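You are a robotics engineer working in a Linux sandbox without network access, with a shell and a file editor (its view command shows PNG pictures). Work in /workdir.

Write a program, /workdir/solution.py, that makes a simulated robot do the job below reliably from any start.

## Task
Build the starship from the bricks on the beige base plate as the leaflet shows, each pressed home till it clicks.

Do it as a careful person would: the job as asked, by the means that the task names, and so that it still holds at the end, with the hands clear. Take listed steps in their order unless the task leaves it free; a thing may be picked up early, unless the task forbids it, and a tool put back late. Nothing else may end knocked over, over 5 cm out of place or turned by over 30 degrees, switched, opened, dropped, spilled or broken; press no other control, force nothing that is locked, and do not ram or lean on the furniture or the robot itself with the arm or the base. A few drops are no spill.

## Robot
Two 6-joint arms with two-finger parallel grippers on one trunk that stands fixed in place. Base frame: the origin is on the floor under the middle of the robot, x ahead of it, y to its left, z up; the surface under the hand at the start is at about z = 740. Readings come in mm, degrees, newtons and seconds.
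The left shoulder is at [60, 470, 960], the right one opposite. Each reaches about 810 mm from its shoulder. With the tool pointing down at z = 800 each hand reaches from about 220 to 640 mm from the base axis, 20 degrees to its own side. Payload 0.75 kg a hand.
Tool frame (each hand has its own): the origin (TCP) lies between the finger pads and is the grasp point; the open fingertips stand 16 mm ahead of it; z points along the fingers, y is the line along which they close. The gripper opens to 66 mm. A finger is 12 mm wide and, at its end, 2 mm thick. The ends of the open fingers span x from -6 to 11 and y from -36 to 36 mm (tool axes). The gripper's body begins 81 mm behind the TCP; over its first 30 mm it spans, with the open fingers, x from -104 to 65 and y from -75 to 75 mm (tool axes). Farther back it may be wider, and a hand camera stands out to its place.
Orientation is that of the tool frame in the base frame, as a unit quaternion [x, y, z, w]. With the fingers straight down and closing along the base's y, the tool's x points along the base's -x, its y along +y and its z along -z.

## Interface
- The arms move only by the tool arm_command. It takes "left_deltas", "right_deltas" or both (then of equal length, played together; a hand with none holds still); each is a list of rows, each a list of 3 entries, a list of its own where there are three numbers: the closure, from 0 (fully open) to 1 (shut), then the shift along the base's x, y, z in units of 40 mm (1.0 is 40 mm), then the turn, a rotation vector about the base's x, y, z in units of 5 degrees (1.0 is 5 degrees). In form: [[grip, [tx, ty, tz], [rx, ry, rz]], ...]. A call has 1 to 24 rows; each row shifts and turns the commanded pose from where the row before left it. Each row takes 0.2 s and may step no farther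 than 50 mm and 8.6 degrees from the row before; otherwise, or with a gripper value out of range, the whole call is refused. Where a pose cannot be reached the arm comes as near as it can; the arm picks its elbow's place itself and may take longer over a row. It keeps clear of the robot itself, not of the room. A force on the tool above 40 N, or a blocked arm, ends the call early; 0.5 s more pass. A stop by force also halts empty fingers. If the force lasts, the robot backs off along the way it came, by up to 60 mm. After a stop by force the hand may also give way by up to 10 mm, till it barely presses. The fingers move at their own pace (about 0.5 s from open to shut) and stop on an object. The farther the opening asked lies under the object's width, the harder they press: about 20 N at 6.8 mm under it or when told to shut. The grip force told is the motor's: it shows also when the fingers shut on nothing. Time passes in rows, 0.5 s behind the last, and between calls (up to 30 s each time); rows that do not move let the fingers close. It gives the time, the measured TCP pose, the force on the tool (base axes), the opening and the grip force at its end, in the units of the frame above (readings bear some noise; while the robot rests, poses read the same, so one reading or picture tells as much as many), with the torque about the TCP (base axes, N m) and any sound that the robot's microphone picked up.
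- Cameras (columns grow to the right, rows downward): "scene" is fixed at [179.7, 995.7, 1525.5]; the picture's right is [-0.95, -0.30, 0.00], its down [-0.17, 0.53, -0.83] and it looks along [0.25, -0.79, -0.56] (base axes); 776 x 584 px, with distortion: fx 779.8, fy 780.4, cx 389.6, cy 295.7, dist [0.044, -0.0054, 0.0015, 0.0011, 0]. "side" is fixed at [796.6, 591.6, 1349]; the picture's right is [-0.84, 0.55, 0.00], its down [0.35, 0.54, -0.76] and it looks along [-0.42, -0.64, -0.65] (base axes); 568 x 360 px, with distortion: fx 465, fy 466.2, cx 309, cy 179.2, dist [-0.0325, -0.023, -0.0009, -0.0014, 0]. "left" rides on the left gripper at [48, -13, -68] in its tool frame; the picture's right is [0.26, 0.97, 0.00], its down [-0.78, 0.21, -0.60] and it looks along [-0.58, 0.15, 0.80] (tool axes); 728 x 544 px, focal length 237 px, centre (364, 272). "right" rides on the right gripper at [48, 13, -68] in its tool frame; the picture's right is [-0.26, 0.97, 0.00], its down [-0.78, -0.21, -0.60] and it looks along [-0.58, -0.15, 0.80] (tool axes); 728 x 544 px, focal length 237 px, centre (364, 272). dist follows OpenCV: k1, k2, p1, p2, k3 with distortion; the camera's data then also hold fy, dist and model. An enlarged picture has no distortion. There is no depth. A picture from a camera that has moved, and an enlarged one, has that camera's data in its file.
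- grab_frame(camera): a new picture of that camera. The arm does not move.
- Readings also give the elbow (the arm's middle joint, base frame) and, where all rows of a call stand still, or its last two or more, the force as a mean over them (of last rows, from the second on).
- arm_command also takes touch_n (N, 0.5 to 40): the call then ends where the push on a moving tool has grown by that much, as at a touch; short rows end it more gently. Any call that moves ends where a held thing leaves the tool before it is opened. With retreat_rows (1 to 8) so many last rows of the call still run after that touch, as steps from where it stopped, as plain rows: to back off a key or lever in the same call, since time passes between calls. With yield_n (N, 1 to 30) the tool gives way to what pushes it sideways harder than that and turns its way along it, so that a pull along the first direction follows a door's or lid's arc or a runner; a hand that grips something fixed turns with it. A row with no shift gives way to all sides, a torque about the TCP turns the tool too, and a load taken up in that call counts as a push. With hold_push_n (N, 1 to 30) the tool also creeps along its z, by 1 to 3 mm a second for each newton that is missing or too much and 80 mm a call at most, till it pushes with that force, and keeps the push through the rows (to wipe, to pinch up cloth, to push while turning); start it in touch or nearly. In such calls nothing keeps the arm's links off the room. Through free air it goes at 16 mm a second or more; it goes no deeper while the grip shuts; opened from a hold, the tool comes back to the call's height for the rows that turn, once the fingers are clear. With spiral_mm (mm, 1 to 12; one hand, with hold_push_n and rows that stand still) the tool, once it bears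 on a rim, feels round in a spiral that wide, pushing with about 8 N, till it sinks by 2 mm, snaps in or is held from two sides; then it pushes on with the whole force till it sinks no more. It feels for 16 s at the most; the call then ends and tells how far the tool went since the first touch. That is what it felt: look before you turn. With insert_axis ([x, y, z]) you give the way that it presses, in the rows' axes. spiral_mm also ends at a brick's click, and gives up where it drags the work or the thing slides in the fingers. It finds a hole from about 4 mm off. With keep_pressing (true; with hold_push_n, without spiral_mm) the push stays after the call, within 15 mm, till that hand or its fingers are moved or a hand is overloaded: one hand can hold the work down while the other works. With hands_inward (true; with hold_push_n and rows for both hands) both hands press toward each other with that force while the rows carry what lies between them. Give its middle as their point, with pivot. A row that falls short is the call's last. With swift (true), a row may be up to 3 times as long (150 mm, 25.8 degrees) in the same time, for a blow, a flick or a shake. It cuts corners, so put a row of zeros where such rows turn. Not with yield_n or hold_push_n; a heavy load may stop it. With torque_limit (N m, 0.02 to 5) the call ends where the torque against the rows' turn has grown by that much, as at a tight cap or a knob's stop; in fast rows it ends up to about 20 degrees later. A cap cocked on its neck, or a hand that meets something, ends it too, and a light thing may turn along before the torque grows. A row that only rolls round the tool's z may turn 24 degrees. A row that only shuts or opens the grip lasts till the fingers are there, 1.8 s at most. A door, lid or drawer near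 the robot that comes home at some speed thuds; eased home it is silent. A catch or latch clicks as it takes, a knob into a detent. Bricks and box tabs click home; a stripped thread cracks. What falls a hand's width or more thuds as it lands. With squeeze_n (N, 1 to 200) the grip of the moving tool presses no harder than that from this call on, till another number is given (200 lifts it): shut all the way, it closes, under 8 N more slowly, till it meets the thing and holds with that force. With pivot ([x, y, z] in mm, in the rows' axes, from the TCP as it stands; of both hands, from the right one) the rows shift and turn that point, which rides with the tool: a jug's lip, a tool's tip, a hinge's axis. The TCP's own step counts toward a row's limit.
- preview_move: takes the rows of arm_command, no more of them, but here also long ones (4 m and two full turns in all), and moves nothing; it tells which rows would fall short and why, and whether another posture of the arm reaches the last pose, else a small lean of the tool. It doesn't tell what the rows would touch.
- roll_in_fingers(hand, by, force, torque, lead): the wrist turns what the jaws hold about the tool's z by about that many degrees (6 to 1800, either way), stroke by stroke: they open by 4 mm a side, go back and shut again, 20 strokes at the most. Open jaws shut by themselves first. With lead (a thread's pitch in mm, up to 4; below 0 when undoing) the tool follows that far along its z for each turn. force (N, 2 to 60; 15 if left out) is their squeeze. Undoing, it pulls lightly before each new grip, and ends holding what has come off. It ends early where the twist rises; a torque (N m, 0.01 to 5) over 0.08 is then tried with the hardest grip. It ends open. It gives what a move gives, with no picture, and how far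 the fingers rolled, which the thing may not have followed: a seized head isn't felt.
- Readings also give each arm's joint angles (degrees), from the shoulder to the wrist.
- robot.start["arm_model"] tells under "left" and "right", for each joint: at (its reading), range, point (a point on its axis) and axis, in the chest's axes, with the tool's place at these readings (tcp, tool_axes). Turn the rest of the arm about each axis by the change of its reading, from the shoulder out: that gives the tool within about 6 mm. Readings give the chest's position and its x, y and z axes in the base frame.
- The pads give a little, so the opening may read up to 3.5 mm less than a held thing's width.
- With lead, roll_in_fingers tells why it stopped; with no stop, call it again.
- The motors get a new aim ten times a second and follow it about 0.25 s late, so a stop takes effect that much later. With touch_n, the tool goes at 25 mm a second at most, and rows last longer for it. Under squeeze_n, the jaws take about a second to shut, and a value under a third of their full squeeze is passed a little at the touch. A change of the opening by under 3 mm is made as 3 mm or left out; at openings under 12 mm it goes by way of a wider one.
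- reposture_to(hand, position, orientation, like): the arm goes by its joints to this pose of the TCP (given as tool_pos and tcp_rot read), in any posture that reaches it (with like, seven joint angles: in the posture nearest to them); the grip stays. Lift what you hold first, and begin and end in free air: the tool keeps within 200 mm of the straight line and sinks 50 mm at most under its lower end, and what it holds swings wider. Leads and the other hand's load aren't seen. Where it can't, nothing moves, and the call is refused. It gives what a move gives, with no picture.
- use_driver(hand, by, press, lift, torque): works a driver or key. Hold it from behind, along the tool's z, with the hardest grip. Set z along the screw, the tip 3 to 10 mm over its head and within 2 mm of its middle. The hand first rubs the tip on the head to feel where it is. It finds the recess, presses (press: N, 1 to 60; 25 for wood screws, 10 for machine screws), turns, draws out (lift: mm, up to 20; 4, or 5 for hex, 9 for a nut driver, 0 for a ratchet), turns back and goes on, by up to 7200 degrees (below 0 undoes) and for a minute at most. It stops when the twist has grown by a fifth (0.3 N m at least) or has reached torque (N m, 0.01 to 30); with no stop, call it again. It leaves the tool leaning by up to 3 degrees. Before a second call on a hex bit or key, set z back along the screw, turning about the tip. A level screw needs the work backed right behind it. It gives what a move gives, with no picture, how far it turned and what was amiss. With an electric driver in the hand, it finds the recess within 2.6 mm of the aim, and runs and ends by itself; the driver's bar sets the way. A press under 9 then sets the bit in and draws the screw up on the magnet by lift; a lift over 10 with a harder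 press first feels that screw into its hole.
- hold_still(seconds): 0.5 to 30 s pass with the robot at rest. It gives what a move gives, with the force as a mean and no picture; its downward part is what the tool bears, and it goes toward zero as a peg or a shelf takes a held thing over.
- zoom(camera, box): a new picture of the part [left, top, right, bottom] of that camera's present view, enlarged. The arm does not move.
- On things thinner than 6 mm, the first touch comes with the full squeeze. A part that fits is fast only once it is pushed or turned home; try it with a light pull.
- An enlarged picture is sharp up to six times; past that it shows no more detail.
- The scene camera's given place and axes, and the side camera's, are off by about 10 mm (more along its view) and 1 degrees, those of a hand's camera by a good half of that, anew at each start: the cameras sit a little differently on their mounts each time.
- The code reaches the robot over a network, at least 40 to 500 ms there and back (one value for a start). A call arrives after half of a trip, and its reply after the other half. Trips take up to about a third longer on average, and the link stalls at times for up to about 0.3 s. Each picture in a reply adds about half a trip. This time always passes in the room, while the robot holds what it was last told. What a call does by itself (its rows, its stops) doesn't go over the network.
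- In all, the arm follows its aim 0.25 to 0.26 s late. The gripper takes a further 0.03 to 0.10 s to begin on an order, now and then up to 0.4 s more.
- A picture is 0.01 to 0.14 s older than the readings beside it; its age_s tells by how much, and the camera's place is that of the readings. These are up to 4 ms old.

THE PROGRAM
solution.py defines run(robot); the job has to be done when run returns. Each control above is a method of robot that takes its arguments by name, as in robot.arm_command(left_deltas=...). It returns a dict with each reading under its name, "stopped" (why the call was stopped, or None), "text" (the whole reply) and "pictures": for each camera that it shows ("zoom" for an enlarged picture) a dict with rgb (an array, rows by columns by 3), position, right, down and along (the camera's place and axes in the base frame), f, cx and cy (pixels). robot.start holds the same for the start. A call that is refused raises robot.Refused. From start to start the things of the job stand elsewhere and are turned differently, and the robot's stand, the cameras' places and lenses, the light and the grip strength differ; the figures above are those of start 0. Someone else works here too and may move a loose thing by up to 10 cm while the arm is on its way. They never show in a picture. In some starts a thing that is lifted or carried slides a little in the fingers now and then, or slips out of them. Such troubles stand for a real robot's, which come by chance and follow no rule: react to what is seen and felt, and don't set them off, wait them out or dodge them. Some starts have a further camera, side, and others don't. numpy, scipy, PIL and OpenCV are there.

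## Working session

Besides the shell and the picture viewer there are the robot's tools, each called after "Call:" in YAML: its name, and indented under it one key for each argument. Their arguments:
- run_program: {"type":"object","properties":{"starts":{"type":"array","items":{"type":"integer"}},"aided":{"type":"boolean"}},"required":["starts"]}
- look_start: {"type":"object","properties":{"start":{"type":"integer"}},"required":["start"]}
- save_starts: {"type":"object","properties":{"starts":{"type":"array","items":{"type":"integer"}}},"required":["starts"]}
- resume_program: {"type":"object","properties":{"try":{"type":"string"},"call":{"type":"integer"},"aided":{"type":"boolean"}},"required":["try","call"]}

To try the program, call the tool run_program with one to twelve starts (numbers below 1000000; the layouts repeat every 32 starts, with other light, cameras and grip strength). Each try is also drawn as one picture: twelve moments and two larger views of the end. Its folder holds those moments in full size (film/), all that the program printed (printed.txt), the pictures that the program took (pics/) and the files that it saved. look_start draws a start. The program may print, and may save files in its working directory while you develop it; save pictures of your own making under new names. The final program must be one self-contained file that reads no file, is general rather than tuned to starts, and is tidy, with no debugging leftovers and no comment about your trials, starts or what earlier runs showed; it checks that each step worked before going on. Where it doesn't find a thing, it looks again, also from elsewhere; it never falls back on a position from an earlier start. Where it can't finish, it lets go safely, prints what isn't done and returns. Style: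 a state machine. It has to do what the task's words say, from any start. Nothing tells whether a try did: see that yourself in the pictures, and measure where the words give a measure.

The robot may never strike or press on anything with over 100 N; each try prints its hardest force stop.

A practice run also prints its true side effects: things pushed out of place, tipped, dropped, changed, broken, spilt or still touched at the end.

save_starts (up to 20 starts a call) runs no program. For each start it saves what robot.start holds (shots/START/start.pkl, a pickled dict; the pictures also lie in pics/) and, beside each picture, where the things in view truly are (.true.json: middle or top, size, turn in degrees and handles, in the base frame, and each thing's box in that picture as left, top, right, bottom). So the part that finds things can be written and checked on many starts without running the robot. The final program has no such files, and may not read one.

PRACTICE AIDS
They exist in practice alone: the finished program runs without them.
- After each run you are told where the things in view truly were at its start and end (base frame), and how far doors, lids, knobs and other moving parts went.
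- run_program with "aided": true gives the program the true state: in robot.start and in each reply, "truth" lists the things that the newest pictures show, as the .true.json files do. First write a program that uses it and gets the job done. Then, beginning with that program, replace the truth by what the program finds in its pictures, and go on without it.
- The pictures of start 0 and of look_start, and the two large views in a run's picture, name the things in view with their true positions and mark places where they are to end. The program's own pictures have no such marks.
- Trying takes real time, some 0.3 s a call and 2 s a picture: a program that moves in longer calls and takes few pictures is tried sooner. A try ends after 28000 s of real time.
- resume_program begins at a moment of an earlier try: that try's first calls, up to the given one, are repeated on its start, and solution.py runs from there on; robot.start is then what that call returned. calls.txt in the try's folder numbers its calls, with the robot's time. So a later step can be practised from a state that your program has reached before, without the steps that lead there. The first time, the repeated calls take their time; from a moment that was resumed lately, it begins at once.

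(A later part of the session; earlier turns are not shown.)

```bash
cd /workdir; cat src/e_finding.py
```

```text
# ---------------------------------------------------------------------------
# Finding the plate and the bricks
# ---------------------------------------------------------------------------

TABLE_Z, BOARD_Z = 740.0, 749.0
PLATE_Z = BOARD_Z + PLATE_THICKNESS
PLATE_CORNERS = box_corners((-62, -62, 0), (62, 62, 10))


def levelled(plate):
    return pose(turn(Z * heading_of(plate[:3, 0])), (*plate[:2, 3], PLATE_Z))


def from_above(picture, low, high, height, scale):
    """A map of the part of a level plane between two corners; columns run along x and rows along y."""
    size = tuple(int(n) for n in np.subtract(high, low) * scale)
    eye = np.r_[low, height - 1000.0]
    flat = Picture(np.zeros((size[1], size[0], 3), np.float32), 1000.0 * scale, (0, 0), pose(None, eye))
    grid = flat.on_level(np.dstack(np.meshgrid(np.arange(size[0]), np.arange(size[1]))), height)
    pixels = np.float32(picture.project(grid))
    flat.rgb = cv2.remap(np.float32(picture.rgb), pixels, None, cv2.INTER_LINEAR, borderMode=cv2.BORDER_REPLICATE)
    flat.free = cv2.remap(picture.free, pixels, None, cv2.INTER_NEAREST)
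    return flat


def disc(diameter):
    return cv2.getStructuringElement(cv2.MORPH_ELLIPSE, (int(diameter) | 1,) * 2)


def is_green(rgb):
    return (rgb[..., 1] > 1.12 * rgb[..., 0] + 3) & (rgb[..., 1] > rgb[..., 2])


def spot_plate(picture):
    """The plate's rough pose, as the large bright patch on the green board; None if there is none."""
    flat = from_above(picture, (200, -500), (800, 500), PLATE_Z, 1.0)
    smooth = cv2.GaussianBlur(flat.rgb, (0, 0), 1.5)
    red, green, blue = cv2.split(smooth)
    board = cv2.morphologyEx(flat.free & is_green(smooth), cv2.MORPH_OPEN, disc(9))
    if not board.any():
        return None
    within = cv2.fillConvexPoly(np.zeros_like(board), cv2.convexHull(cv2.findNonZero(board)), 1)
    patch = within & flat.free & np.uint8((red > 0.9 * green) & (red > 1.1 * blue) & (red > 90))
    patch = cv2.morphologyEx(cv2.morphologyEx(patch, cv2.MORPH_CLOSE, disc(5)), cv2.MORPH_OPEN, disc(35))
    outlines = cv2.findContours(patch, cv2.RETR_EXTERNAL, cv2.CHAIN_APPROX_NONE)[0]
    for outline in sorted(outlines, key=lambda o: abs(cv2.contourArea(o) - 4 * PLATE_HALF ** 2))[:1]:
        middle, sides, angle = cv2.minAreaRect(outline)
        if 80 < min(sides) and max(sides) < 150:
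            return pose(turn(Z * angle), flat.on_level(middle, PLATE_Z))
    return None


def swung(view, where, shift):
    """The pose swung about the eye, so that it moves by so many pixels in the view."""
    rotation = turn_onto(view.ray(view.centre), view.ray(view.centre + shift))
    return pose(rotation, view.eye - rotation @ view.eye) @ where


def track_plate(picture, parts, guess, swing=7.5):
    """Finds the plate by the grid of its studs, after it has slid by less than half a stud."""
    scale = 2.5
    view = picture.overhead(guess, 68, scale)
    maps = EdgeMaps(view, 1, int(PITCH / 2 * scale) + 1, toll=0.15)
    points, tangents, weights, detail, owner = visible_edges(view.unmasked(), parts, guess)
    points, tangents, weights = (column[detail & (owner == 0)] for column in (points, tangents, weights))
    grids = []
    for yaw in np.arange(-swing, swing + 0.1, 1.5):
        turned = guess @ pose(turn(Z * yaw))
        score, shift = maps.best_shift(apply(turned, points), tangents @ turned[:3, :3].T, weights)
        grids.append((score, guess @ pose(turn(Z * yaw), (shift[0] / scale, -shift[1] / scale, 0))))
    grids.sort(key=lambda grid: -grid[0])
    best = Fit(guess)
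    for _, where in grids[:3]:
        fit = fit_pose(picture, parts, where, [2] * 3 + [1.5] * 3, [1.0, 0.8, 0.8, 0.6, 0.4])
        best = max(best, fit, key=lambda fit: fit.share)
        if best.share > 0.75:
            break
    return best


def count_studs(picture, parts, fit, guess, doubt=0.03):
    """Moves a fit by whole studs to where the plate's edges, and the guess, agree best with it."""
    fits = {(0, 0): fit}

    def worth(move):
        if move not in fits:
            fits[move] = rate_pose(picture, parts, fit.pose @ pose(None, (PITCH * move[0], PITCH * move[1], 0)))
        return fits[move].score - doubt * np.square(difference(fits[move].pose, guess)[:2]).sum()

    move = (0, 0)
    for _ in range(5):
        move = max([(move[0] + a, move[1] + b) for a, b in ((0, 0), (1, 0), (-1, 0), (0, 1), (0, -1))], key=worth)
    return fit_pose(picture, parts, fits[move].pose, [2] * 3 + [1.5] * 3, [0.6, 0.4])


def search_plate(picture, parts, guess, reach):
    """Finds the plate by its outline, within so many mm and about a third as many degrees of a guess."""
    scale = min(1.6, 70 / reach)
    view = picture.aimed(guess[:3, 3], 85 + reach, scale)
    maps, found = EdgeMaps(view, 3, int(reach * scale)), []
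    for yaw, lift in itertools.product(np.arange(-int(reach / 8), int(reach / 8) + 1) * 2.5, (-0.3, 0, 0.3)):
        where = nudged(guess, np.r_[lift * reach * unit(view.eye - guess[:3, 3]), 0, 0, yaw])
        points, tangents, weights, _, _ = visible_edges(view.unmasked(), parts, where, details=False)
        score, shift = maps.best_shift(apply(where, points), tangents @ where[:3, :3].T, weights)
        found.append((score, swung(view, where, shift)))
    best, loose = Fit(guess), [20] * 3 + [4] * 3
    for _, where in sorted(found, key=lambda entry: -entry[0])[:3]:
        where = fit_pose(picture, parts, where, loose, [4, 2.5, 1.5], details=False).pose
        fit = fit_pose(picture, parts, where, loose, [2.5, 1.5, 1.0, 0.6, 0.4])
        if fit.share < 0.7:
            fit = max(fit, track_plate(picture, parts, where, 3.0), key=lambda f: f.score)
        best = max(best, count_studs(picture, parts, fit, where), key=lambda f: f.score)
        if best.share > 0.6 and best.outline > 0.7:
            break
    return best


def resting_downs(shape):
    """The directions, in a brick's frame, that point down when it rests on a level surface; upright first."""
    downs = [-Z, Z, Y]
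    if shape.form == "slope":
        downs += [-Y, -X, unit((HEIGHT - LIP + 0.6, 0, (shape.length - 1) * PITCH))]
    elif shape.length > 2:
        downs.append(X)
    return downs


def nearest_down(shape, down):
    """The way of resting that is nearest to a direction in the brick's frame."""
    downs = [d * sign for d in resting_downs(shape) for sign in ([1] if shape.form == "slope" else [1, -1])]
    if shape.form == "round":
        downs.append(unit(down * (1, 1, 0)))
    elif shape.symmetry == 4:
        downs += [X, -X]
    return max(downs, key=lambda d: d @ down)


def roll_out(shape, downs):
    """What points down, in its own frame, once a brick that is let go with these pointing down has come to rest."""
    spokes = shape.extremes - shape.middle
    for _ in range(45):
        lowest = spokes[(downs @ spokes.T).argmax(-1)]
        downs = unit(downs - 0.05 * unit(lowest - downs * dot(lowest, downs)[..., None]))
    return downs


def rotations_of(shape, downs, leans=(np.eye(3),), step=10):
    for down, lean in itertools.product(downs, leans):
        full = 360 // shape.symmetry if abs(down[2]) > 0.999 else 360
        for yaw in range(0, full, step):
            yield lean @ turn(Z * yaw) @ turn_onto(down, -Z)


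class Matcher:
    """Tries shapes in many attitudes on the part of a picture around a spot."""
    SURE = 0.72
    LEANS = [turn(turn(Z * direction) @ X * 24) for direction in range(0, 360, 45)]

    def __init__(self, picture, spot, reach, others):
        """others: the bricks, as (shape, pose), that are known already."""
        scale = min(2.2, picture.scale_at(spot), 36 / reach)
        self.others = [(s, where, 0.0) for s, where in others if np.linalg.norm(where[:3, 3] - spot) < 50 + reach]
        beside = [apply(where, s.corners) for s, where, _ in self.others
                  if np.linalg.norm(where[:2, 3] - spot[:2]) > s.high[0] + 2]
        self.spot, self.view = spot, picture.aimed(spot, 30 + reach, scale).without(beside, 0.0)
        self.maps = EdgeMaps(self.view, 2, int(reach * scale))
        self.fine = picture.aimed(spot, 32 + reach, min(7.0, picture.scale_at(spot)))
        self.waiting, self.fits = {}, {}

    def offer(self, shape, rotations):
        for rotation in rotations:
            where = pose(rotation, self.spot)
            points, tangents, weights, _ = shape.edges(apply(inverse(where), self.view.eye))
            score, shift = self.maps.best_shift(apply(where, points), tangents @ rotation.T, weights)
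            self.waiting.setdefault(shape, []).append((score, swung(self.view, where, shift)))

    def refine(self, shape, where, reaches=(1.8, 1.2, 0.8, 0.5, 0.4)):
        fit = fit_pose(self.fine, [(shape, np.eye(4))], where, [6] * 3 + [8] * 3, reaches, self.others)
        if any(other.contains(apply(inverse(at), fit.pose[:3, 3]), 1.0) or shape.contains(apply(inverse(fit.pose), at[:3, 3]), 1.0)
               for other, at, _ in self.others):
            fit = Fit(where)
        self.fits[shape] = max(self.fits.get(shape, fit), fit, key=lambda f: f.score)

    def best(self, keep):
        """Fits the best offers of each shape; returns the shape and fit that explain the most."""
        for shape, offers in self.waiting.items():
            offers.sort(key=lambda offer: -offer[0])
            for _, where in offers[:keep]:
                self.refine(shape, where)
            del offers[:keep]
        shape = max(self.fits, key=lambda s: self.fits[s].score)
        self.refine(shape, self.fits[shape].pose, (1.2, 0.8, 0.8, 0.5, 0.4))
        return shape, self.fits[shape]

    def identify(self, shapes):
        """Tries bricks that lie flat, then ones that lean upright, then ones that lean any way."""
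        for downs, leans, keep in ((slice(None), [np.eye(3)], 4), (slice(1), self.LEANS, 6), (slice(1, None), self.LEANS, 8)):
            for shape in shapes:
                self.offer(shape, rotations_of(shape, resting_downs(shape)[downs], leans, 10 if keep < 8 else 15))
            shape, fit = self.best(keep)
            if fit.share > self.SURE - 0.03 * (keep - 4) or fit.share < 0.3:
                break
        return shape, fit


def calibrate_joints(arms, views, plate):
    """Sets the arms' joint offsets so that all views (arm, joints, plate as seen) agree on one level plate.

    Returns the plate's pose and each view's misfit in mm.
    """
    def plate_of(values):
        return pose(turn(Z * values[-1]), (*values[-3:-1], PLATE_Z))

    def misfits(values):
        rows = []
        for arm, joints, seen in views:
            offsets = values[6 * arms.index(arm):][:6]
            rows.append(difference(arm.chain.tool(joints + offsets) @ arm.mount @ seen, plate_of(values)))
        return np.array(rows) * [1, 1, 1, 3, 3, 3]

    start = np.r_[np.ravel([arm.offsets for arm in arms]), plate[:2, 3], heading_of(plate[:3, 0])]
    values = least_squares(lambda v: np.r_[misfits(v).ravel(), v[:-3] / 2.5], start, loss="soft_l1", f_scale=2.0).x
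    for k, arm in enumerate(arms):
        arm.offsets = values[6 * k:6 * k + 6]
    return plate_of(values), np.linalg.norm(misfits(values), axis=1)
```

```bash
cd /workdir; cat src/f_chart.py
```

```text
# ---------------------------------------------------------------------------
# The table seen from above
# ---------------------------------------------------------------------------

RIM_WIDTH = 6.0


class Chart:
    """A map of the table, put together from pictures; columns run along x and rows along y."""
    LOW, HIGH, SCALE = np.array([190, -680]), np.array([790, 680]), 1.5

    def __init__(self):
        size = np.int32((self.HIGH - self.LOW) * self.SCALE)[::-1]
        self.rgb = np.zeros((*size, 3), np.float32)
        self.inside, self.edges, self.corners = np.zeros((3, *size), np.float32)

    @classmethod
    def pixel(cls, points):
        return (np.asarray(points)[..., :2] - cls.LOW) * cls.SCALE

    @classmethod
    def place(cls, pixels):
        return np.asarray(pixels) / cls.SCALE + cls.LOW

    def filled(self, points, margin=0.0):
        """The mask of the outline around some points."""
        mask, outline = np.zeros(self.inside.shape, np.uint8), cv2.convexHull(np.int32(self.pixel(points)))
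        cv2.polylines(cv2.fillConvexPoly(mask, outline, 1), [outline], True, 1, int(2 * margin * self.SCALE) + 1)
        return mask > 0

    def add(self, picture, middle):
        """Takes in the colours around a place, how much edge there is, and how much of it turns corners."""
        low, high = (np.clip((middle[:2] + k * np.array([150, 230])) // 2 * 2, self.LOW, self.HIGH) for k in (-1, 1))
        flat = from_above(picture, low, high, BOARD_Z, self.SCALE)
        column, row = np.int32(self.pixel(low))
        part = np.s_[row:row + flat.size[1], column:column + flat.size[0]]
        inside = cv2.distanceTransform(np.pad(flat.free, 1), cv2.DIST_L2, 3)[1:-1, 1:-1]
        gx, gy = flat.slopes()
        xx, xy, yy = (gx * gx).sum(2), (gx * gy).sum(2), (gy * gy).sum(2)
        weight = (inside > 3) * belief(np.sqrt(np.maximum(xx + yy - 6, 0)) / 1.5) / np.maximum(xx + yy, 1e-6)
        xx, xy, yy = (cv2.GaussianBlur(np.float32(v * weight), (0, 0), 5 * self.SCALE) for v in (xx, xy, yy))
        better = inside > self.inside[part]
        self.rgb[part][better], self.edges[part][better] = flat.rgb[better], (xx + yy)[better]
        self.inside[part] = np.maximum(self.inside[part], inside)
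        self.corners[part] = np.maximum(self.corners[part], (xx + yy) / 2 - np.hypot((xx - yy) / 2, xy))

    def board(self):
        """The pose and half sizes of the green board; None if it isn't there."""
        green = np.uint8(is_green(cv2.GaussianBlur(self.rgb, (0, 0), 1.0)))
        outlines = cv2.findContours(cv2.morphologyEx(green, cv2.MORPH_OPEN, disc(9)), cv2.RETR_EXTERNAL,
                                    cv2.CHAIN_APPROX_NONE)[0]
        if not outlines:
            return None
        outline = np.float32(self.place(max(outlines, key=cv2.contourArea)[:, 0]))
        middle, sides, angle = cv2.minAreaRect(outline)

        def misfits(values):
            local = (outline - values[:2]) @ turn(Z * values[2])[:2, :2]
            return (np.abs(local) - values[3:]).max(1)

        values = least_squares(misfits, [*middle, angle, *np.divide(sides, 2) - 1], loss="cauchy").x
        quarters = round(values[2] / 90)
        return (pose(turn(Z * (values[2] - 90 * quarters)), (*values[:2], BOARD_Z)),
                np.roll(values[3:], quarters) + RIM_WIDTH + 0.5)

    def clutter(self, board_corners):
        """The mask of all that is large and neither the board nor bare table."""
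        board, seen = self.filled(board_corners, 6), self.inside > 0
        smooth = cv2.GaussianBlur(self.rgb, (0, 0), 2.0)
        brightness = smooth.sum(2) + 1
        hue = smooth / brightness[..., None]
        around = self.filled(board_corners, 45) & ~board & seen
        bare = ((np.abs(hue - np.median(hue[around], axis=0)).max(2) < 0.045) & (self.edges < 0.15)
                & (brightness > 0.45 * np.median(brightness[around])))
        other = np.uint8(~bare & ~board)[::3, ::3]
        for operation, size in ((cv2.MORPH_CLOSE, 5), (cv2.MORPH_OPEN, 27), (cv2.MORPH_CLOSE, 27), (cv2.MORPH_DILATE, 9)):
            other = cv2.morphologyEx(other, operation, disc(size))
        _, labels, stats, _ = cv2.connectedComponentsWithStats(other)
        large = other & (stats[:, cv2.CC_STAT_AREA] > 2500)[labels]
        return (cv2.resize(large, board.shape[::-1], interpolation=cv2.INTER_NEAREST) > 0) & ~board

    def spots(self, ignored, least):
        """The places where something small seems to lie, the clearest first."""
        response = cv2.GaussianBlur(np.minimum(self.corners, 0.25) * ~ignored, (0, 0), 6.5 * self.SCALE)
        rows, columns = np.nonzero((response == cv2.dilate(response, disc(15 * self.SCALE))) & (response > least))
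        order = np.argsort(-response[rows, columns])
        return [np.r_[self.place((columns[k], rows[k])), BOARD_Z + 3] for k in order]


class Relief:
    """The heights of what stands around a place, to tell where there is room for the hand."""
    RADIUS = 170
    MARGINS, PENALTIES = (0.0, 1.4, 3.4), (30.0, 5.0, 1.5)

    def __init__(self, ground, middle, solids):
        half = int(self.RADIUS * Chart.SCALE)
        column, row = np.int32(Chart.pixel(middle))
        self.corner = np.array([column - half, row - half])
        shift = np.float32([[1, 0, -self.corner[0]], [0, 1, -self.corner[1]]])
        self.heights = cv2.warpAffine(ground, shift, (2 * half, 2 * half), flags=cv2.INTER_NEAREST,
                                      borderMode=cv2.BORDER_REPLICATE)
        for shape, where in solids:
            self.raise_by(shape, where)
        self.widened = [cv2.dilate(self.heights, disc(2 * margin * Chart.SCALE + 1)) for margin in self.MARGINS]

    def raise_by(self, shape, where):
        pixels = Chart.pixel(apply(where, shape.extremes)) - self.corner
        low, high = (np.int32(v).clip(0, len(self.heights)) for v in (pixels.min(0), pixels.max(0) + 2))
        if (high <= low).any():
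            return
        grid = Chart.place(np.dstack(np.meshgrid(*map(np.arange, low, high))) + self.corner)
        normals = shape.outer[:, :3] @ where[:3, :3].T
        beside = grid @ normals[:, :2].T + shape.outer[:, 3] - normals @ where[:3, 3]
        upward = normals[:, 2] > 0.05
        top = (-beside[..., upward] / normals[upward, 2]).min(2)
        within = (beside + top[..., None] * normals[:, 2]).max(2) < 0.2
        part = self.heights[low[1]:high[1], low[0]:high[0]]
        part[within] = np.maximum(part, top)[within]

    def gaps(self, points, heights):
        pixels = np.int32(Chart.pixel(points) - self.corner + 0.5).clip(0, len(heights) - 1)
        return points[..., 2] - heights[pixels[..., 1], pixels[..., 0]]

    def costs(self, tools, openings):
        """For each pose of the tool, how badly the hand fits in; below 20 it touches nothing."""
        local = HAND + np.reshape(openings, (-1, 1, 1)) / 2 * HAND_OPENS[:, None] * Y
        points = local @ tools[:, :3, :3].transpose(0, 2, 1) + tools[:, None, :3, 3]
        needed = np.where(HAND[:, 2] > -30, 0.9, 8.0)
        return sum(penalty * (needed - self.gaps(points, heights)).max(1).clip(0, 1.5)
                   for penalty, heights in zip(self.PENALTIES, self.widened))

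    def drop(self, points):
        """How far a body with these points would sink till it rests."""
        return self.gaps(points, cv2.erode(self.heights, disc(7))).min()


# ---------------------------------------------------------------------------
# The starship, and what is known of the table
# ---------------------------------------------------------------------------


@dataclass(eq=False)
class Part:
    step: int
    colour: str
    shape: Solid
    cell: np.ndarray        # its pose on the plate

    def __str__(self):
        return f"the {self.colour} {self.shape.name} of step {self.step}"


def leaflet_part(step, colour, name, column, row, level, across=False):
    """A part by its first column and row of studs. The nose points toward higher columns."""
    shape = SHAPES[name]
    studs = np.array((2, shape.length) if across else (shape.length, 2))
    middle = (np.array([column, row]) + studs / 2 - PLATE_STUDS / 2) * PITCH
    return Part(step, colour, shape, pose(turn(Z * 90 * across), (*middle, (level - 0.5) * HEIGHT)))


LEAFLET = [leaflet_part(*entry) for entry in (
    (2, "dark grey", "2x4", 2, 6, 1), (2, "dark grey", "2x4", 6, 6, 1),
    (3, "white", "2x3 slope", 10, 6, 1),
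    (4, "white", "2x4", 2, 1, 1), (4, "white", "2x4", 2, 11, 1),
    (5, "red", "2x2 slope", 6, 1, 1), (5, "red", "2x2 slope", 6, 11, 1),
    (6, "grey", "2x6", 4, 1, 2, True), (6, "grey", "2x6", 4, 7, 2, True),
    (7, "white", "2x3", 6, 6, 2), (7, "black", "2x2", 2, 6, 2),
    (8, "white", "2x2 slope", 9, 6, 2),
    (9, "black", "round", 2, 1, 2), (9, "black", "round", 2, 11, 2),
    (10, "red", "2x4", 3, 6, 3),
    (11, "blue", "2x2 slope", 7, 6, 3),
    (12, "red", "2x2 slope", 4, 1, 3), (12, "red", "2x2 slope", 4, 11, 3),
    (13, "white", "2x3 slope", 3, 6, 4),
)]


@dataclass(eq=False)
class Brick:
    """A loose brick."""
    colour: str
    shape: Solid
    pose: np.ndarray
    share: float = 1.0
    moves: int = 0                                  # how often it has been put down
    failed: list = field(default_factory=list)      # tool poses at which a grip on it has failed


def same_kind(a, b):
    return a.shape is b.shape and a.colour == b.colour


def fit_brick(picture, brick, guess, blockers):
    """A known brick's pose near a guess. Dark bricks look a little too small, and so too far away."""
    fit = fit_pose(picture, [(brick.shape, np.eye(4))], guess, [3] * 3 + [4] * 3, [2, 1.2, 0.8, 0.5, 0.4, 0.3], blockers)
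    shrink = {"black": 0.013, "dark grey": 0.011, "red": 0.004}.get(brick.colour, 0.0)
    fit.pose = shifted(fit.pose, shrink * (picture.eye - fit.pose[:3, 3]))
    return fit


def colour_misfits(picture, shape, where):
    """For each colour of the set, how unlike it the brick at this pose looks (0 to 3)."""
    body, scale = [apply(where, shape.corners)], picture.scale_at(where[:3, 3])
    inner = picture.rgb[picture.covered(body, -1.2 * scale) & (picture.free > 0)].clip(1)
    around = picture.rgb[picture.covered(body, 22 * scale) & ~picture.covered(body, 6 * scale) & (picture.free > 0)]
    if min(len(inner), len(around)) < 20:
        return {part.colour: 0.0 for part in LEAFLET}
    green = is_green(around)
    paper = 1.85 * np.median(around[green, 1]) if green.mean() > 0.4 else np.percentile(around[~green, 1], 60)
    light = np.percentile(inner[:, 1], 60) ** 2 / (210 * max(paper, 1))
    red = np.clip((np.percentile(inner[:, 0] / inner[:, 1], 70) - 1.4) * 4, 0, 3) * (np.median(inner[:, 0]) > 45)
    blue = np.median(inner[:, 2] / inner[:, 0])

    def outside(low, high):
        return red + min(4 * max(low - light, light - high, 0), 1.5)

    return {"red": 3 - red, "white": outside(0.6, 9) + np.clip((blue - 1.12) * 10, 0, 1), "grey": outside(0.15, 1.2),
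            "dark grey": outside(0, 0.55), "black": outside(0, 0.5),
            "blue": outside(0.3, 9) + np.clip((1.2 - blue) * 10, 0, 1)}


class Scene:
    """The board, the plate with what is built on it, and the loose bricks."""

    def __init__(self):
        self.plate, self.built, self.bricks = None, [], []
        self.ground = np.full_like(Chart().inside, BOARD_Z)
        self.board = self.board_corners = self.rim = self.clutter = None

    def take_over(self, chart):
        """Takes the board and the large things around it from a chart. Tells whether the board is there."""
        found = chart.board()
        if found is None:
            return False
        board, half = found
        corners = apply(board, box_corners((*-half, 0), (*half, 0))[::2])
        self.board, self.clutter, self.board_corners = chart.filled(corners), chart.clutter(corners), corners
        self.rim = cv2.morphologyEx(np.uint8(self.board), cv2.MORPH_GRADIENT, disc(3)) > 0
        rows, columns = np.indices(self.board.shape)
        depth = (Chart.place(np.dstack([columns, rows])) - board[:2, 3]) @ board[:2, 0]
        standing = self.clutter & (depth > -half[0])
        rise = 1.45 * cv2.distanceTransform(np.uint8(standing), cv2.DIST_L2, 3) / Chart.SCALE
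        rise = np.minimum(rise, np.where(depth > half[0] + 30, 300, 80))
        self.ground = np.float32(np.where(self.board, BOARD_Z, TABLE_Z + rise))
        return True

    def parts(self, *more):
        """The plate and what is built, as solids with their poses on the plate."""
        return [(PLATE, np.eye(4))] + [(part.shape, part.cell) for part in (*self.built, *more)]

    def solids(self, without=None):
        """All bricks, built or loose, with their poses in the base frame."""
        return ([(part.shape, levelled(self.plate) @ part.cell) for part in self.built]
                + [(brick.shape, brick.pose) for brick in self.bricks if brick is not without])

    def relief(self, middle, without=None):
        return Relief(self.ground, middle, [(PLATE, levelled(self.plate))] + self.solids(without))

    def ceiling(self, points):
        """The height above which a hand passes over everything at these places."""
        tallest = max([apply(where, shape.extremes)[:, 2].max() for shape, where in self.solids()] + [BOARD_Z + 25])
        return np.maximum(sample(self.ground, Chart.pixel(points)), tallest)

    def taken(self):
        """The mask of the chart that the plate and the bricks cover."""
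        chart = Chart()
        return np.any([chart.filled(apply(where, shape.corners))
                       for shape, where in [(PLATE, self.plate)] + self.solids()], axis=0)

    def explains(self, spot):
        """Whether a known brick lies at this spot."""
        return any(brick.shape.contains(apply(inverse(brick.pose), np.r_[spot[:2], brick.pose[2, 3]]), 5.0)
                   for brick in self.bricks)

    def doubts(self, brick):
        """Whether a brick was seen poorly, or there are too many of its kind."""
        needed = sum(same_kind(brick, part) for part in LEAFLET if part not in self.built)
        return brick.share < 0.62 or sum(same_kind(brick, other) for other in self.bricks) > needed

    def on_plate(self, brick):
        return np.abs(apply(inverse(self.plate) @ brick.pose, brick.shape.corners)[:, :2]).max(1).min() < PLATE_HALF - 5

    def neighbours(self, brick):
        return [other for other in self.bricks if other is not brick
                and np.linalg.norm(other.pose[:3, 3] - brick.pose[:3, 3]) < other.shape.high[0] + brick.shape.high[0] + 25]

    def away_from_neighbour(self, part):
        """The direction on the plate away from the built part that a part abuts; zero if there is none."""
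        own = apply(part.cell, part.shape.corners)
        for other in self.built:
            corners = apply(other.cell, other.shape.corners)
            gaps = np.maximum(own.min(0) - corners.max(0), corners.min(0) - own.max(0))
            if gaps[:2].max() < 1 and np.sort(gaps)[1] < -1 and gaps[2] < -1:
                return (gaps > 0) * np.sign(part.cell[:3, 3] - other.cell[:3, 3])
        return np.zeros(3)

    def strays(self, picture):
        """The spots where something lies on the plate that isn't built there."""
        view = picture.overhead(self.plate, 60, 2.0)
        bare = view.covered([apply(self.plate, PLATE.corners)], -4) & (view.free > 0)
        bare &= ~view.covered([apply(self.plate @ where, shape.extremes) for shape, where in self.parts()[1:]], 3)
        smooth = cv2.GaussianBlur(view.rgb, (0, 0), 3.0)
        brightness = smooth.sum(2) + 1
        hue = smooth / brightness[..., None]
        odd = ((np.abs(hue - np.median(hue[bare], axis=0)).max(2) > 0.04) | (brightness < 0.45 * np.median(brightness[bare])))
        middles = cv2.connectedComponentsWithStats(cv2.morphologyEx(np.uint8(odd & bare), cv2.MORPH_OPEN, disc(11)))[3]
        return [view.on_level(middle, self.plate[2, 3] + 6) for middle in middles[1:]]

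    def free_spots(self):
        """Places where a brick can be put down, and how much level room (mm) there is around each."""
        free = np.uint8(~(self.taken() | self.clutter | self.rim))
        room = cv2.distanceTransform(free, cv2.DIST_L2, 3)[::18, ::18] / Chart.SCALE
        rows, columns = np.nonzero(room > 20)
        places = np.c_[Chart.place(18 * np.c_[columns, rows]), self.ground[18 * rows, 18 * columns]]
        return places, room[rows, columns]

    def identify(self, picture, spot, reach, known=None):
        """The brick that the picture shows within reach of a spot, or None. 'known' is the one expected there."""
        matcher = Matcher(picture, spot, reach, self.solids(known))
        if known is not None:
            matcher.refine(known.shape, known.pose, (3.0, 1.8, 1.2, 0.8, 0.5, 0.4))
        shape, fit = matcher.identify(SHAPES.values())
        misfits = colour_misfits(matcher.fine, shape, fit.pose)
        kind = max((part for part in LEAFLET if part.shape in matcher.fits),
                   key=lambda part: matcher.fits[part.shape].score - 8 * misfits[part.colour])
        fit = matcher.fits[kind.shape]
        return Brick(kind.colour, kind.shape, fit.pose, fit.share) if fit.share > 0.55 and fit.score > 6 else None

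    def rested(self, brick, eye):
        """The brick's pose, laid flat if it nearly is, and moved along the line of sight till it rests."""
        rotation, place = brick.pose[:3, :3], brick.pose[:3, 3]
        down = rotation @ nearest_down(brick.shape, -rotation[2])
        if angle_between(down, -Z) < 10:
            rotation = turn_onto(down, -Z) @ rotation
        drop = self.relief(place).drop(apply(pose(rotation, place), brick.shape.outline))
        sight = place - eye
        return pose(rotation, place - sight * drop / sight[2] * (abs(drop) < 0.03 * np.linalg.norm(sight) + 1))

    def fallen(self, brick):
        """The pose in which a brick that is let go just above a level surface comes to rest."""
        rotation, place = brick.pose[:3, :3], brick.pose[:3, 3]
        rotation = turn_onto(rotation @ nearest_down(brick.shape, roll_out(brick.shape, -rotation[2])), -Z) @ rotation
        return pose(rotation, place - Z * self.relief(place).drop(apply(pose(rotation, place), brick.shape.outline)))
```

```bash
cd /workdir; cat src/g_plan.py
```

```text
# ---------------------------------------------------------------------------
# Choosing grips, and places to put a brick down. All choices are rated by costs.
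# ---------------------------------------------------------------------------

TILTS = np.arange(-35, 51, 5)
GRIP_HEIGHT = 3.8           # of the fingertips above the bottom of a brick that is to be pressed on
RELEASE_OPENING = 24.0
SET_DOWN, FLIP, TOUCHING, HOPELESS = 7.0, 14.0, 20.0, 100.0


def tips_pose(tilt):
    """The tool at heading 0, with the lowest corner of its tips at z = 0 and the pads' hold over the origin."""
    rotation = tool_rotation(0, tilt)
    tips = np.array([[x, 0, TIP] for x in TIP_X]) @ rotation.T
    return pose(rotation, [0.09 * tilt - tips[:, 0].mean(), 0, -tips[:, 2].min()])


TIPS_POSES = np.array([tips_pose(tilt) for tilt in TILTS])


def tilt_cost(tools):
    tilt = np.degrees(np.arccos((-tools[..., 2, 2]).clip(-1, 1)))
    return 0.04 * tilt + 0.0013 * tilt ** 2


def yawed(angles):
    return np.array([pose(turn(Z * angle)) for angle in angles])


def closing_axes(shape, down):
    """The axes along which a resting brick can be taken, each with its cost."""
    if shape.form == "round" and abs(down[2]) > 0.9:
        return [(turn(Z * angle) @ Y, 0.0) for angle in range(0, 180, 15)]
    if shape.form == "round":
        return [(unit(np.cross(down, Z)), 0.0), (Z, 2.0)]
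    axes = [(Y, 0.0), (Z, 2.0)] + [(X, float(shape.length > 2))] * (shape.form == "box")
    return [(axis, cost) for axis, cost in axes if abs(axis @ down) < 0.1]


@functools.lru_cache(64)
def grips_on(shape, down):
    """Ways to take a resting brick: the tool's pose in the brick's frame once it is held, the same while
    the open fingers come down (they may stand askew, and then turn the brick), the opening and a cost."""
    down, rows = np.array(down), []
    for (axis, cost), sign in itertools.product(closing_axes(shape, down), (1, -1)):
        frame = np.c_[np.cross(down, sign * axis), sign * axis, -down]
        low, high = (shape.extremes @ frame).min(0), (shape.extremes @ frame).max(0)
        middle = (np.r_[shape.studs.mean(0), 0] if axis is Z else shape.middle) @ frame
        base = pose(frame, frame @ (middle[0], (low[1] + high[1]) / 2, low[2]))
        heights = (2.2, GRIP_HEIGHT) if high[2] - low[2] < 13 else ((high[2] - low[2]) / 2 - 3.5,)
        offsets = [d for d in (0, 2, -2, 4.5, -4.5, 9, -9) if abs(d) < (high[0] - low[0]) / 2 - 3.5]
        twists = (0,) if shape.form == "round" or high[1] - low[1] > 20 else (0, 15, -15, 30, -30, 45, -45)
        for height, offset, twist in itertools.product(heights, offsets, twists):
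            held, askew = (base @ pose(turn(Z * angle), (offset, 0, height)) @ TIPS_POSES for angle in (0, twist))
            opening = (high[1] - low[1]) / np.cos(np.radians(twist)) + 10 * np.tan(np.radians(abs(twist))) + 9
            extra = cost + 0.15 * abs(offset) + 0.14 * abs(twist) + 0.004 * twist ** 2 + (height < 3)
            rows.append((held, askew, np.full(len(TILTS), opening), np.full(len(TILTS), extra)))
    return [np.concatenate(column) for column in zip(*rows)]


def flips_left(shape, downs):
    """How many times a brick that rests this way has to be turned over till it stands upright."""
    x, y, z = np.moveaxis(downs, -1, 0)
    if shape.form == "slope":
        return np.select([z < -0.9, x < -0.9, (x > 0.3) & (np.abs(y) < 0.5)], [0, 1, 1.4], 2)
    return np.select([z < -0.9, z < 0.5], [0, 1 + 0.1 * (shape.length - 2) * np.abs(x)], 2)


def tipping(shape, grips):
    """For grips (rotations) and each of the TILTS at which the brick may be let go: the flips that are left,
    and the cost of that with the fall that the brick takes."""
    tilts = np.arange(TILTS[0] - 10, TILTS[-1] + 11, 5)
    downs = np.einsum("gij,tj->gti", grips, [tool_rotation(0, tilt).T @ -Z for tilt in tilts])
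    rested = roll_out(shape, downs)
    flips = flips_left(shape, rested)
    risk = np.lib.stride_tricks.sliding_window_view(flips, 5, axis=1) @ [0.15, 0.25, 0.2, 0.25, 0.15]
    fall = np.degrees(np.arccos(dot(downs, rested).clip(-1, 1)))[:, 2:-2]
    return flips[:, 2:-2], FLIP * np.maximum(risk, flips[:, 2:-2]) + 0.1 * np.maximum(fall - 3, 0)


def with_room(costs, relief, tools, openings, keep):
    """The costs with what the hand's want of room adds; all but the best few are dropped."""
    chosen = np.argsort(costs)[:keep]
    chosen = chosen[costs[chosen] < HOPELESS]
    result = np.full(len(costs), np.inf)
    if len(chosen):
        result[chosen] = costs[chosen] + relief.costs(tools[chosen], np.broadcast_to(openings, len(costs))[chosen])
    return result


@dataclass
class Plan:
    """How a brick is taken, and for which part (None if it is only in the way)."""
    arm: Arm
    brick: Brick
    part: Part
    held: np.ndarray
    askew: np.ndarray
    opening: float
    cost: float
    cramped: bool


class Planner:
    def __init__(self, scene, arms):
        self.scene, self.arms = scene, arms

    def plate_cost(self, plate):
        """How awkward the parts that are still to come are to reach with the plate at this pose."""
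        cells = np.array([plate @ shifted(part.cell, Z * (GRIP_HEIGHT - HEIGHT / 2))
                          for part in LEAFLET if part not in self.scene.built])
        tools = cells[:, None] @ (yawed((0, 180))[:, None] @ TIPS_POSES[TILTS <= 45]).reshape(-1, 4, 4)
        costs = np.min([arm.chain.strain(tools) for arm in self.arms], axis=0) + 3 * tilt_cost(tools)
        return (costs.min(1).clip(max=TOUCHING) ** 2).mean() ** 0.5

    def lay_out(self):
        """The best of the plate's four turns, and a pose close to that where the arms reach all parts well."""
        start, options = levelled(self.scene.plate), []
        relief = Relief(self.scene.ground, start[:3, 3], self.scene.solids())
        rim = PLATE.points[~PLATE.detail] * (1.05, 1.05, 0)
        shifts = [np.zeros(3)] + [turn(Z * direction) @ X * length for direction in range(0, 360, 45) for length in (12, 24)]
        for shift, yaw in itertools.product(shifts, (0, 8, -8, 15, -15)):
            moved = nudged(start, np.r_[shift, 0, 0, yaw])
            in_the_way = np.abs(relief.gaps(apply(moved, rim), relief.heights) - PLATE_THICKNESS).max() > 2
            effort = 0.04 * np.linalg.norm(shift) + 0.06 * abs(yaw) + (0.7 + 3 * in_the_way) * bool(yaw or shift.any())
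            options += [(self.plate_cost(moved @ quarter) + effort, start @ quarter, moved @ quarter)
                        for quarter in yawed((0, 90, 180, 270))]
        return min(options, key=lambda option: option[0])[1:]

    def placing(self, arm, grips, part):
        """For each grip, the cost of pressing the part on with it, and the brick's pose on the plate."""
        shape, plate = part.shape, levelled(self.scene.plate)
        tips = grips[:, :3] @ np.array([[x, 0, TIP, 1] for x in TIP_X]).T
        tilt = np.degrees(np.arctan2(-grips[:, 2, 0], -grips[:, 2, 2]))
        hold = tips.mean(2) + 0.09 * tilt[:, None] * np.cross(Z, grips[:, :3, 1]) - shape.middle
        quality = (np.square(tips[:, 2].min(1) + HEIGHT / 2 - GRIP_HEIGHT) + 0.15 * dot(hold[:, :2], hold[:, :2])
                   + np.square(grips[:, 2, 1] / 0.05) + np.square(grips[:, 0, 1] / 0.05) * (shape.symmetry < 4))
        cells = part.cell @ yawed(range(0, 360, 360 // shape.symmetry))
        tools = (plate @ cells[:, None] @ grips).reshape(-1, 4, 4)
        costs = np.tile(quality, len(cells)) + arm.chain.strain(tools) + 3 * tilt_cost(tools)
        costs = with_room(costs, self.scene.relief(tools[0, :3, 3]), tools, RELEASE_OPENING, 500).reshape(len(cells), -1)
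        return costs.min(0), cells[costs.argmin(0)]

    def picking(self, brick, part, at_hand=None):
        """The best way to take a brick: to press it on at once, or to put it down in a better attitude."""
        shape = brick.shape
        held, askew, openings, extra = grips_on(shape, tuple(nearest_down(shape, -brick.pose[2, :3]).round(6)))
        tools, relief = brick.pose @ askew, self.scene.relief(brick.pose[:3, 3], brick)
        distinct, index = np.unique(held.round(4), axis=0, return_inverse=True)
        rotations, which = np.unique(distinct[:, :3, :3], axis=0, return_inverse=True)
        set_down = SET_DOWN + 4 * brick.moves + (tipping(shape, rotations)[1] + tilt_cost(TIPS_POSES)).min(1)[which.ravel()]
        for failed in brick.failed:
            extra = extra + 8 * np.exp(4 * (dot(tools[:, :3, :3], failed[:3, :3]).sum(1) - 3))
        if at_hand is not None:
            extra = extra + 2 * np.minimum(3 - dot(tools[:, :3, :3], at_hand.tool[:3, :3]).sum(1), 0.3) ** 0.5
        plans = []
        for arm in self.arms:
            after = set_down
            if part is not None:
                after = np.minimum(set_down + self.least_placing(part), self.placing(arm, distinct, part)[0])
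            costs = extra + after[index.ravel()] + arm.chain.strain(tools) + tilt_cost(tools) + (at_hand not in (None, arm))
            with_hand = with_room(costs, relief, tools, openings, 1200)
            k = with_hand.argmin()
            plans.append(Plan(arm, brick, part, held[k], askew[k], openings[k], with_hand[k],
                              with_hand[k] > costs[k] + TOUCHING))
        return min(plans, key=lambda plan: plan.cost)

    def good_grips(self, part):
        """For each arm, the best few grips with which it can press a part on, and their costs."""
        grips = np.unique(grips_on(part.shape, (0, 0, -1))[0].round(4), axis=0)
        for arm in self.arms:
            costs = self.placing(arm, grips, part)[0]
            order = np.argsort(costs)
            best = order[np.unique(grips[order, :3, :3].round(2), axis=0, return_index=True)[1]]
            best = best[costs[best] < min(costs.min() + 6, HOPELESS)]
            if len(best):
                yield arm, grips[best], costs[best]

    def least_placing(self, part):
        return min([costs.min() for _, _, costs in self.good_grips(part)], default=HOPELESS / 2)

    def outlook(self, part, places, yaws):
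        """The cost of taking an upright brick from these places, at these yaws, and pressing it on."""
        result = np.full((len(places), len(yaws)), HOPELESS / 2)
        for arm, grips, costs in self.good_grips(part):
            tools = np.tile(yawed(yaws)[:, None] @ grips, (len(places), 1, 1, 1, 1))
            tools[..., :3, 3] += places[:, None, None] + Z * HEIGHT / 2
            result = np.minimum(result, (costs + arm.chain.strain(tools) + tilt_cost(tools)).min(2))
        return result

    def setting_down(self, arm, brick, held, part):
        """The best way to put down a brick that sits in the hand like this: its cost and the tool's pose."""
        shape, yaws = brick.shape, np.arange(0, 360, 15)
        places, room = self.scene.free_spots()
        costs = (0.15 * np.maximum(shape.high[0] + 28 - room, 0) + 1000 * (room < shape.high[0] + 8)
                 + 0.004 * np.linalg.norm(places - arm.tool[:3, 3], axis=1) + 1.5 * (places[:, 2] < BOARD_Z)
                 + 0.006 * np.abs(places[:, 1]) + 1000 * (np.linalg.norm(places - arm.chain.shoulder, axis=1) > 720))
        chosen = np.argsort(costs)[:200]
        places, costs = places[chosen], costs[chosen]
        flips, tip_costs = (column[0] for column in tipping(shape, inverse(held)[None, :3, :3]))
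        outlook = np.zeros((len(places), len(yaws))) if part is None else self.outlook(part, places, yaws)
        tools, totals = [], []
        for k in np.argsort(tip_costs + tilt_cost(TIPS_POSES))[:4]:
            level = pose(tool_rotation(0, TILTS[k]))
            lowest = min(apply(level @ held, shape.extremes)[:, 2].min(), apply(level, HAND)[:, 2].min() - 1.2)
            tool = np.tile(yawed(yaws) @ shifted(level, -np.r_[(level @ held)[:2, 3], lowest]), (len(places), 1, 1, 1))
            tool[..., :3, 3] += places[:, None]
            rotation = (level @ held)[:3, :3]
            yaw = heading_of((turn_onto(rotation[:, 2], Z) @ rotation)[:, 0])
            later = outlook.min(1, keepdims=True) if flips[k] else np.roll(outlook, -round(yaw / 15), axis=1)
            tools.append(tool.reshape(-1, 4, 4))
            totals.append((costs[:, None] + later + tip_costs[k] + arm.chain.strain(tool) + tilt_cost(tool)).ravel())
        tools, totals = np.concatenate(tools), np.concatenate(totals)
        best = np.argsort(totals)[:30]
        totals = [totals[k] + self.scene.relief(tools[k, :3, 3]).costs(tools[k, None], arm.opening + 12)[0] for k in best]
        return SET_DOWN + 4 * brick.moves + min(totals), tools[best[np.argmin(totals)]]
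```

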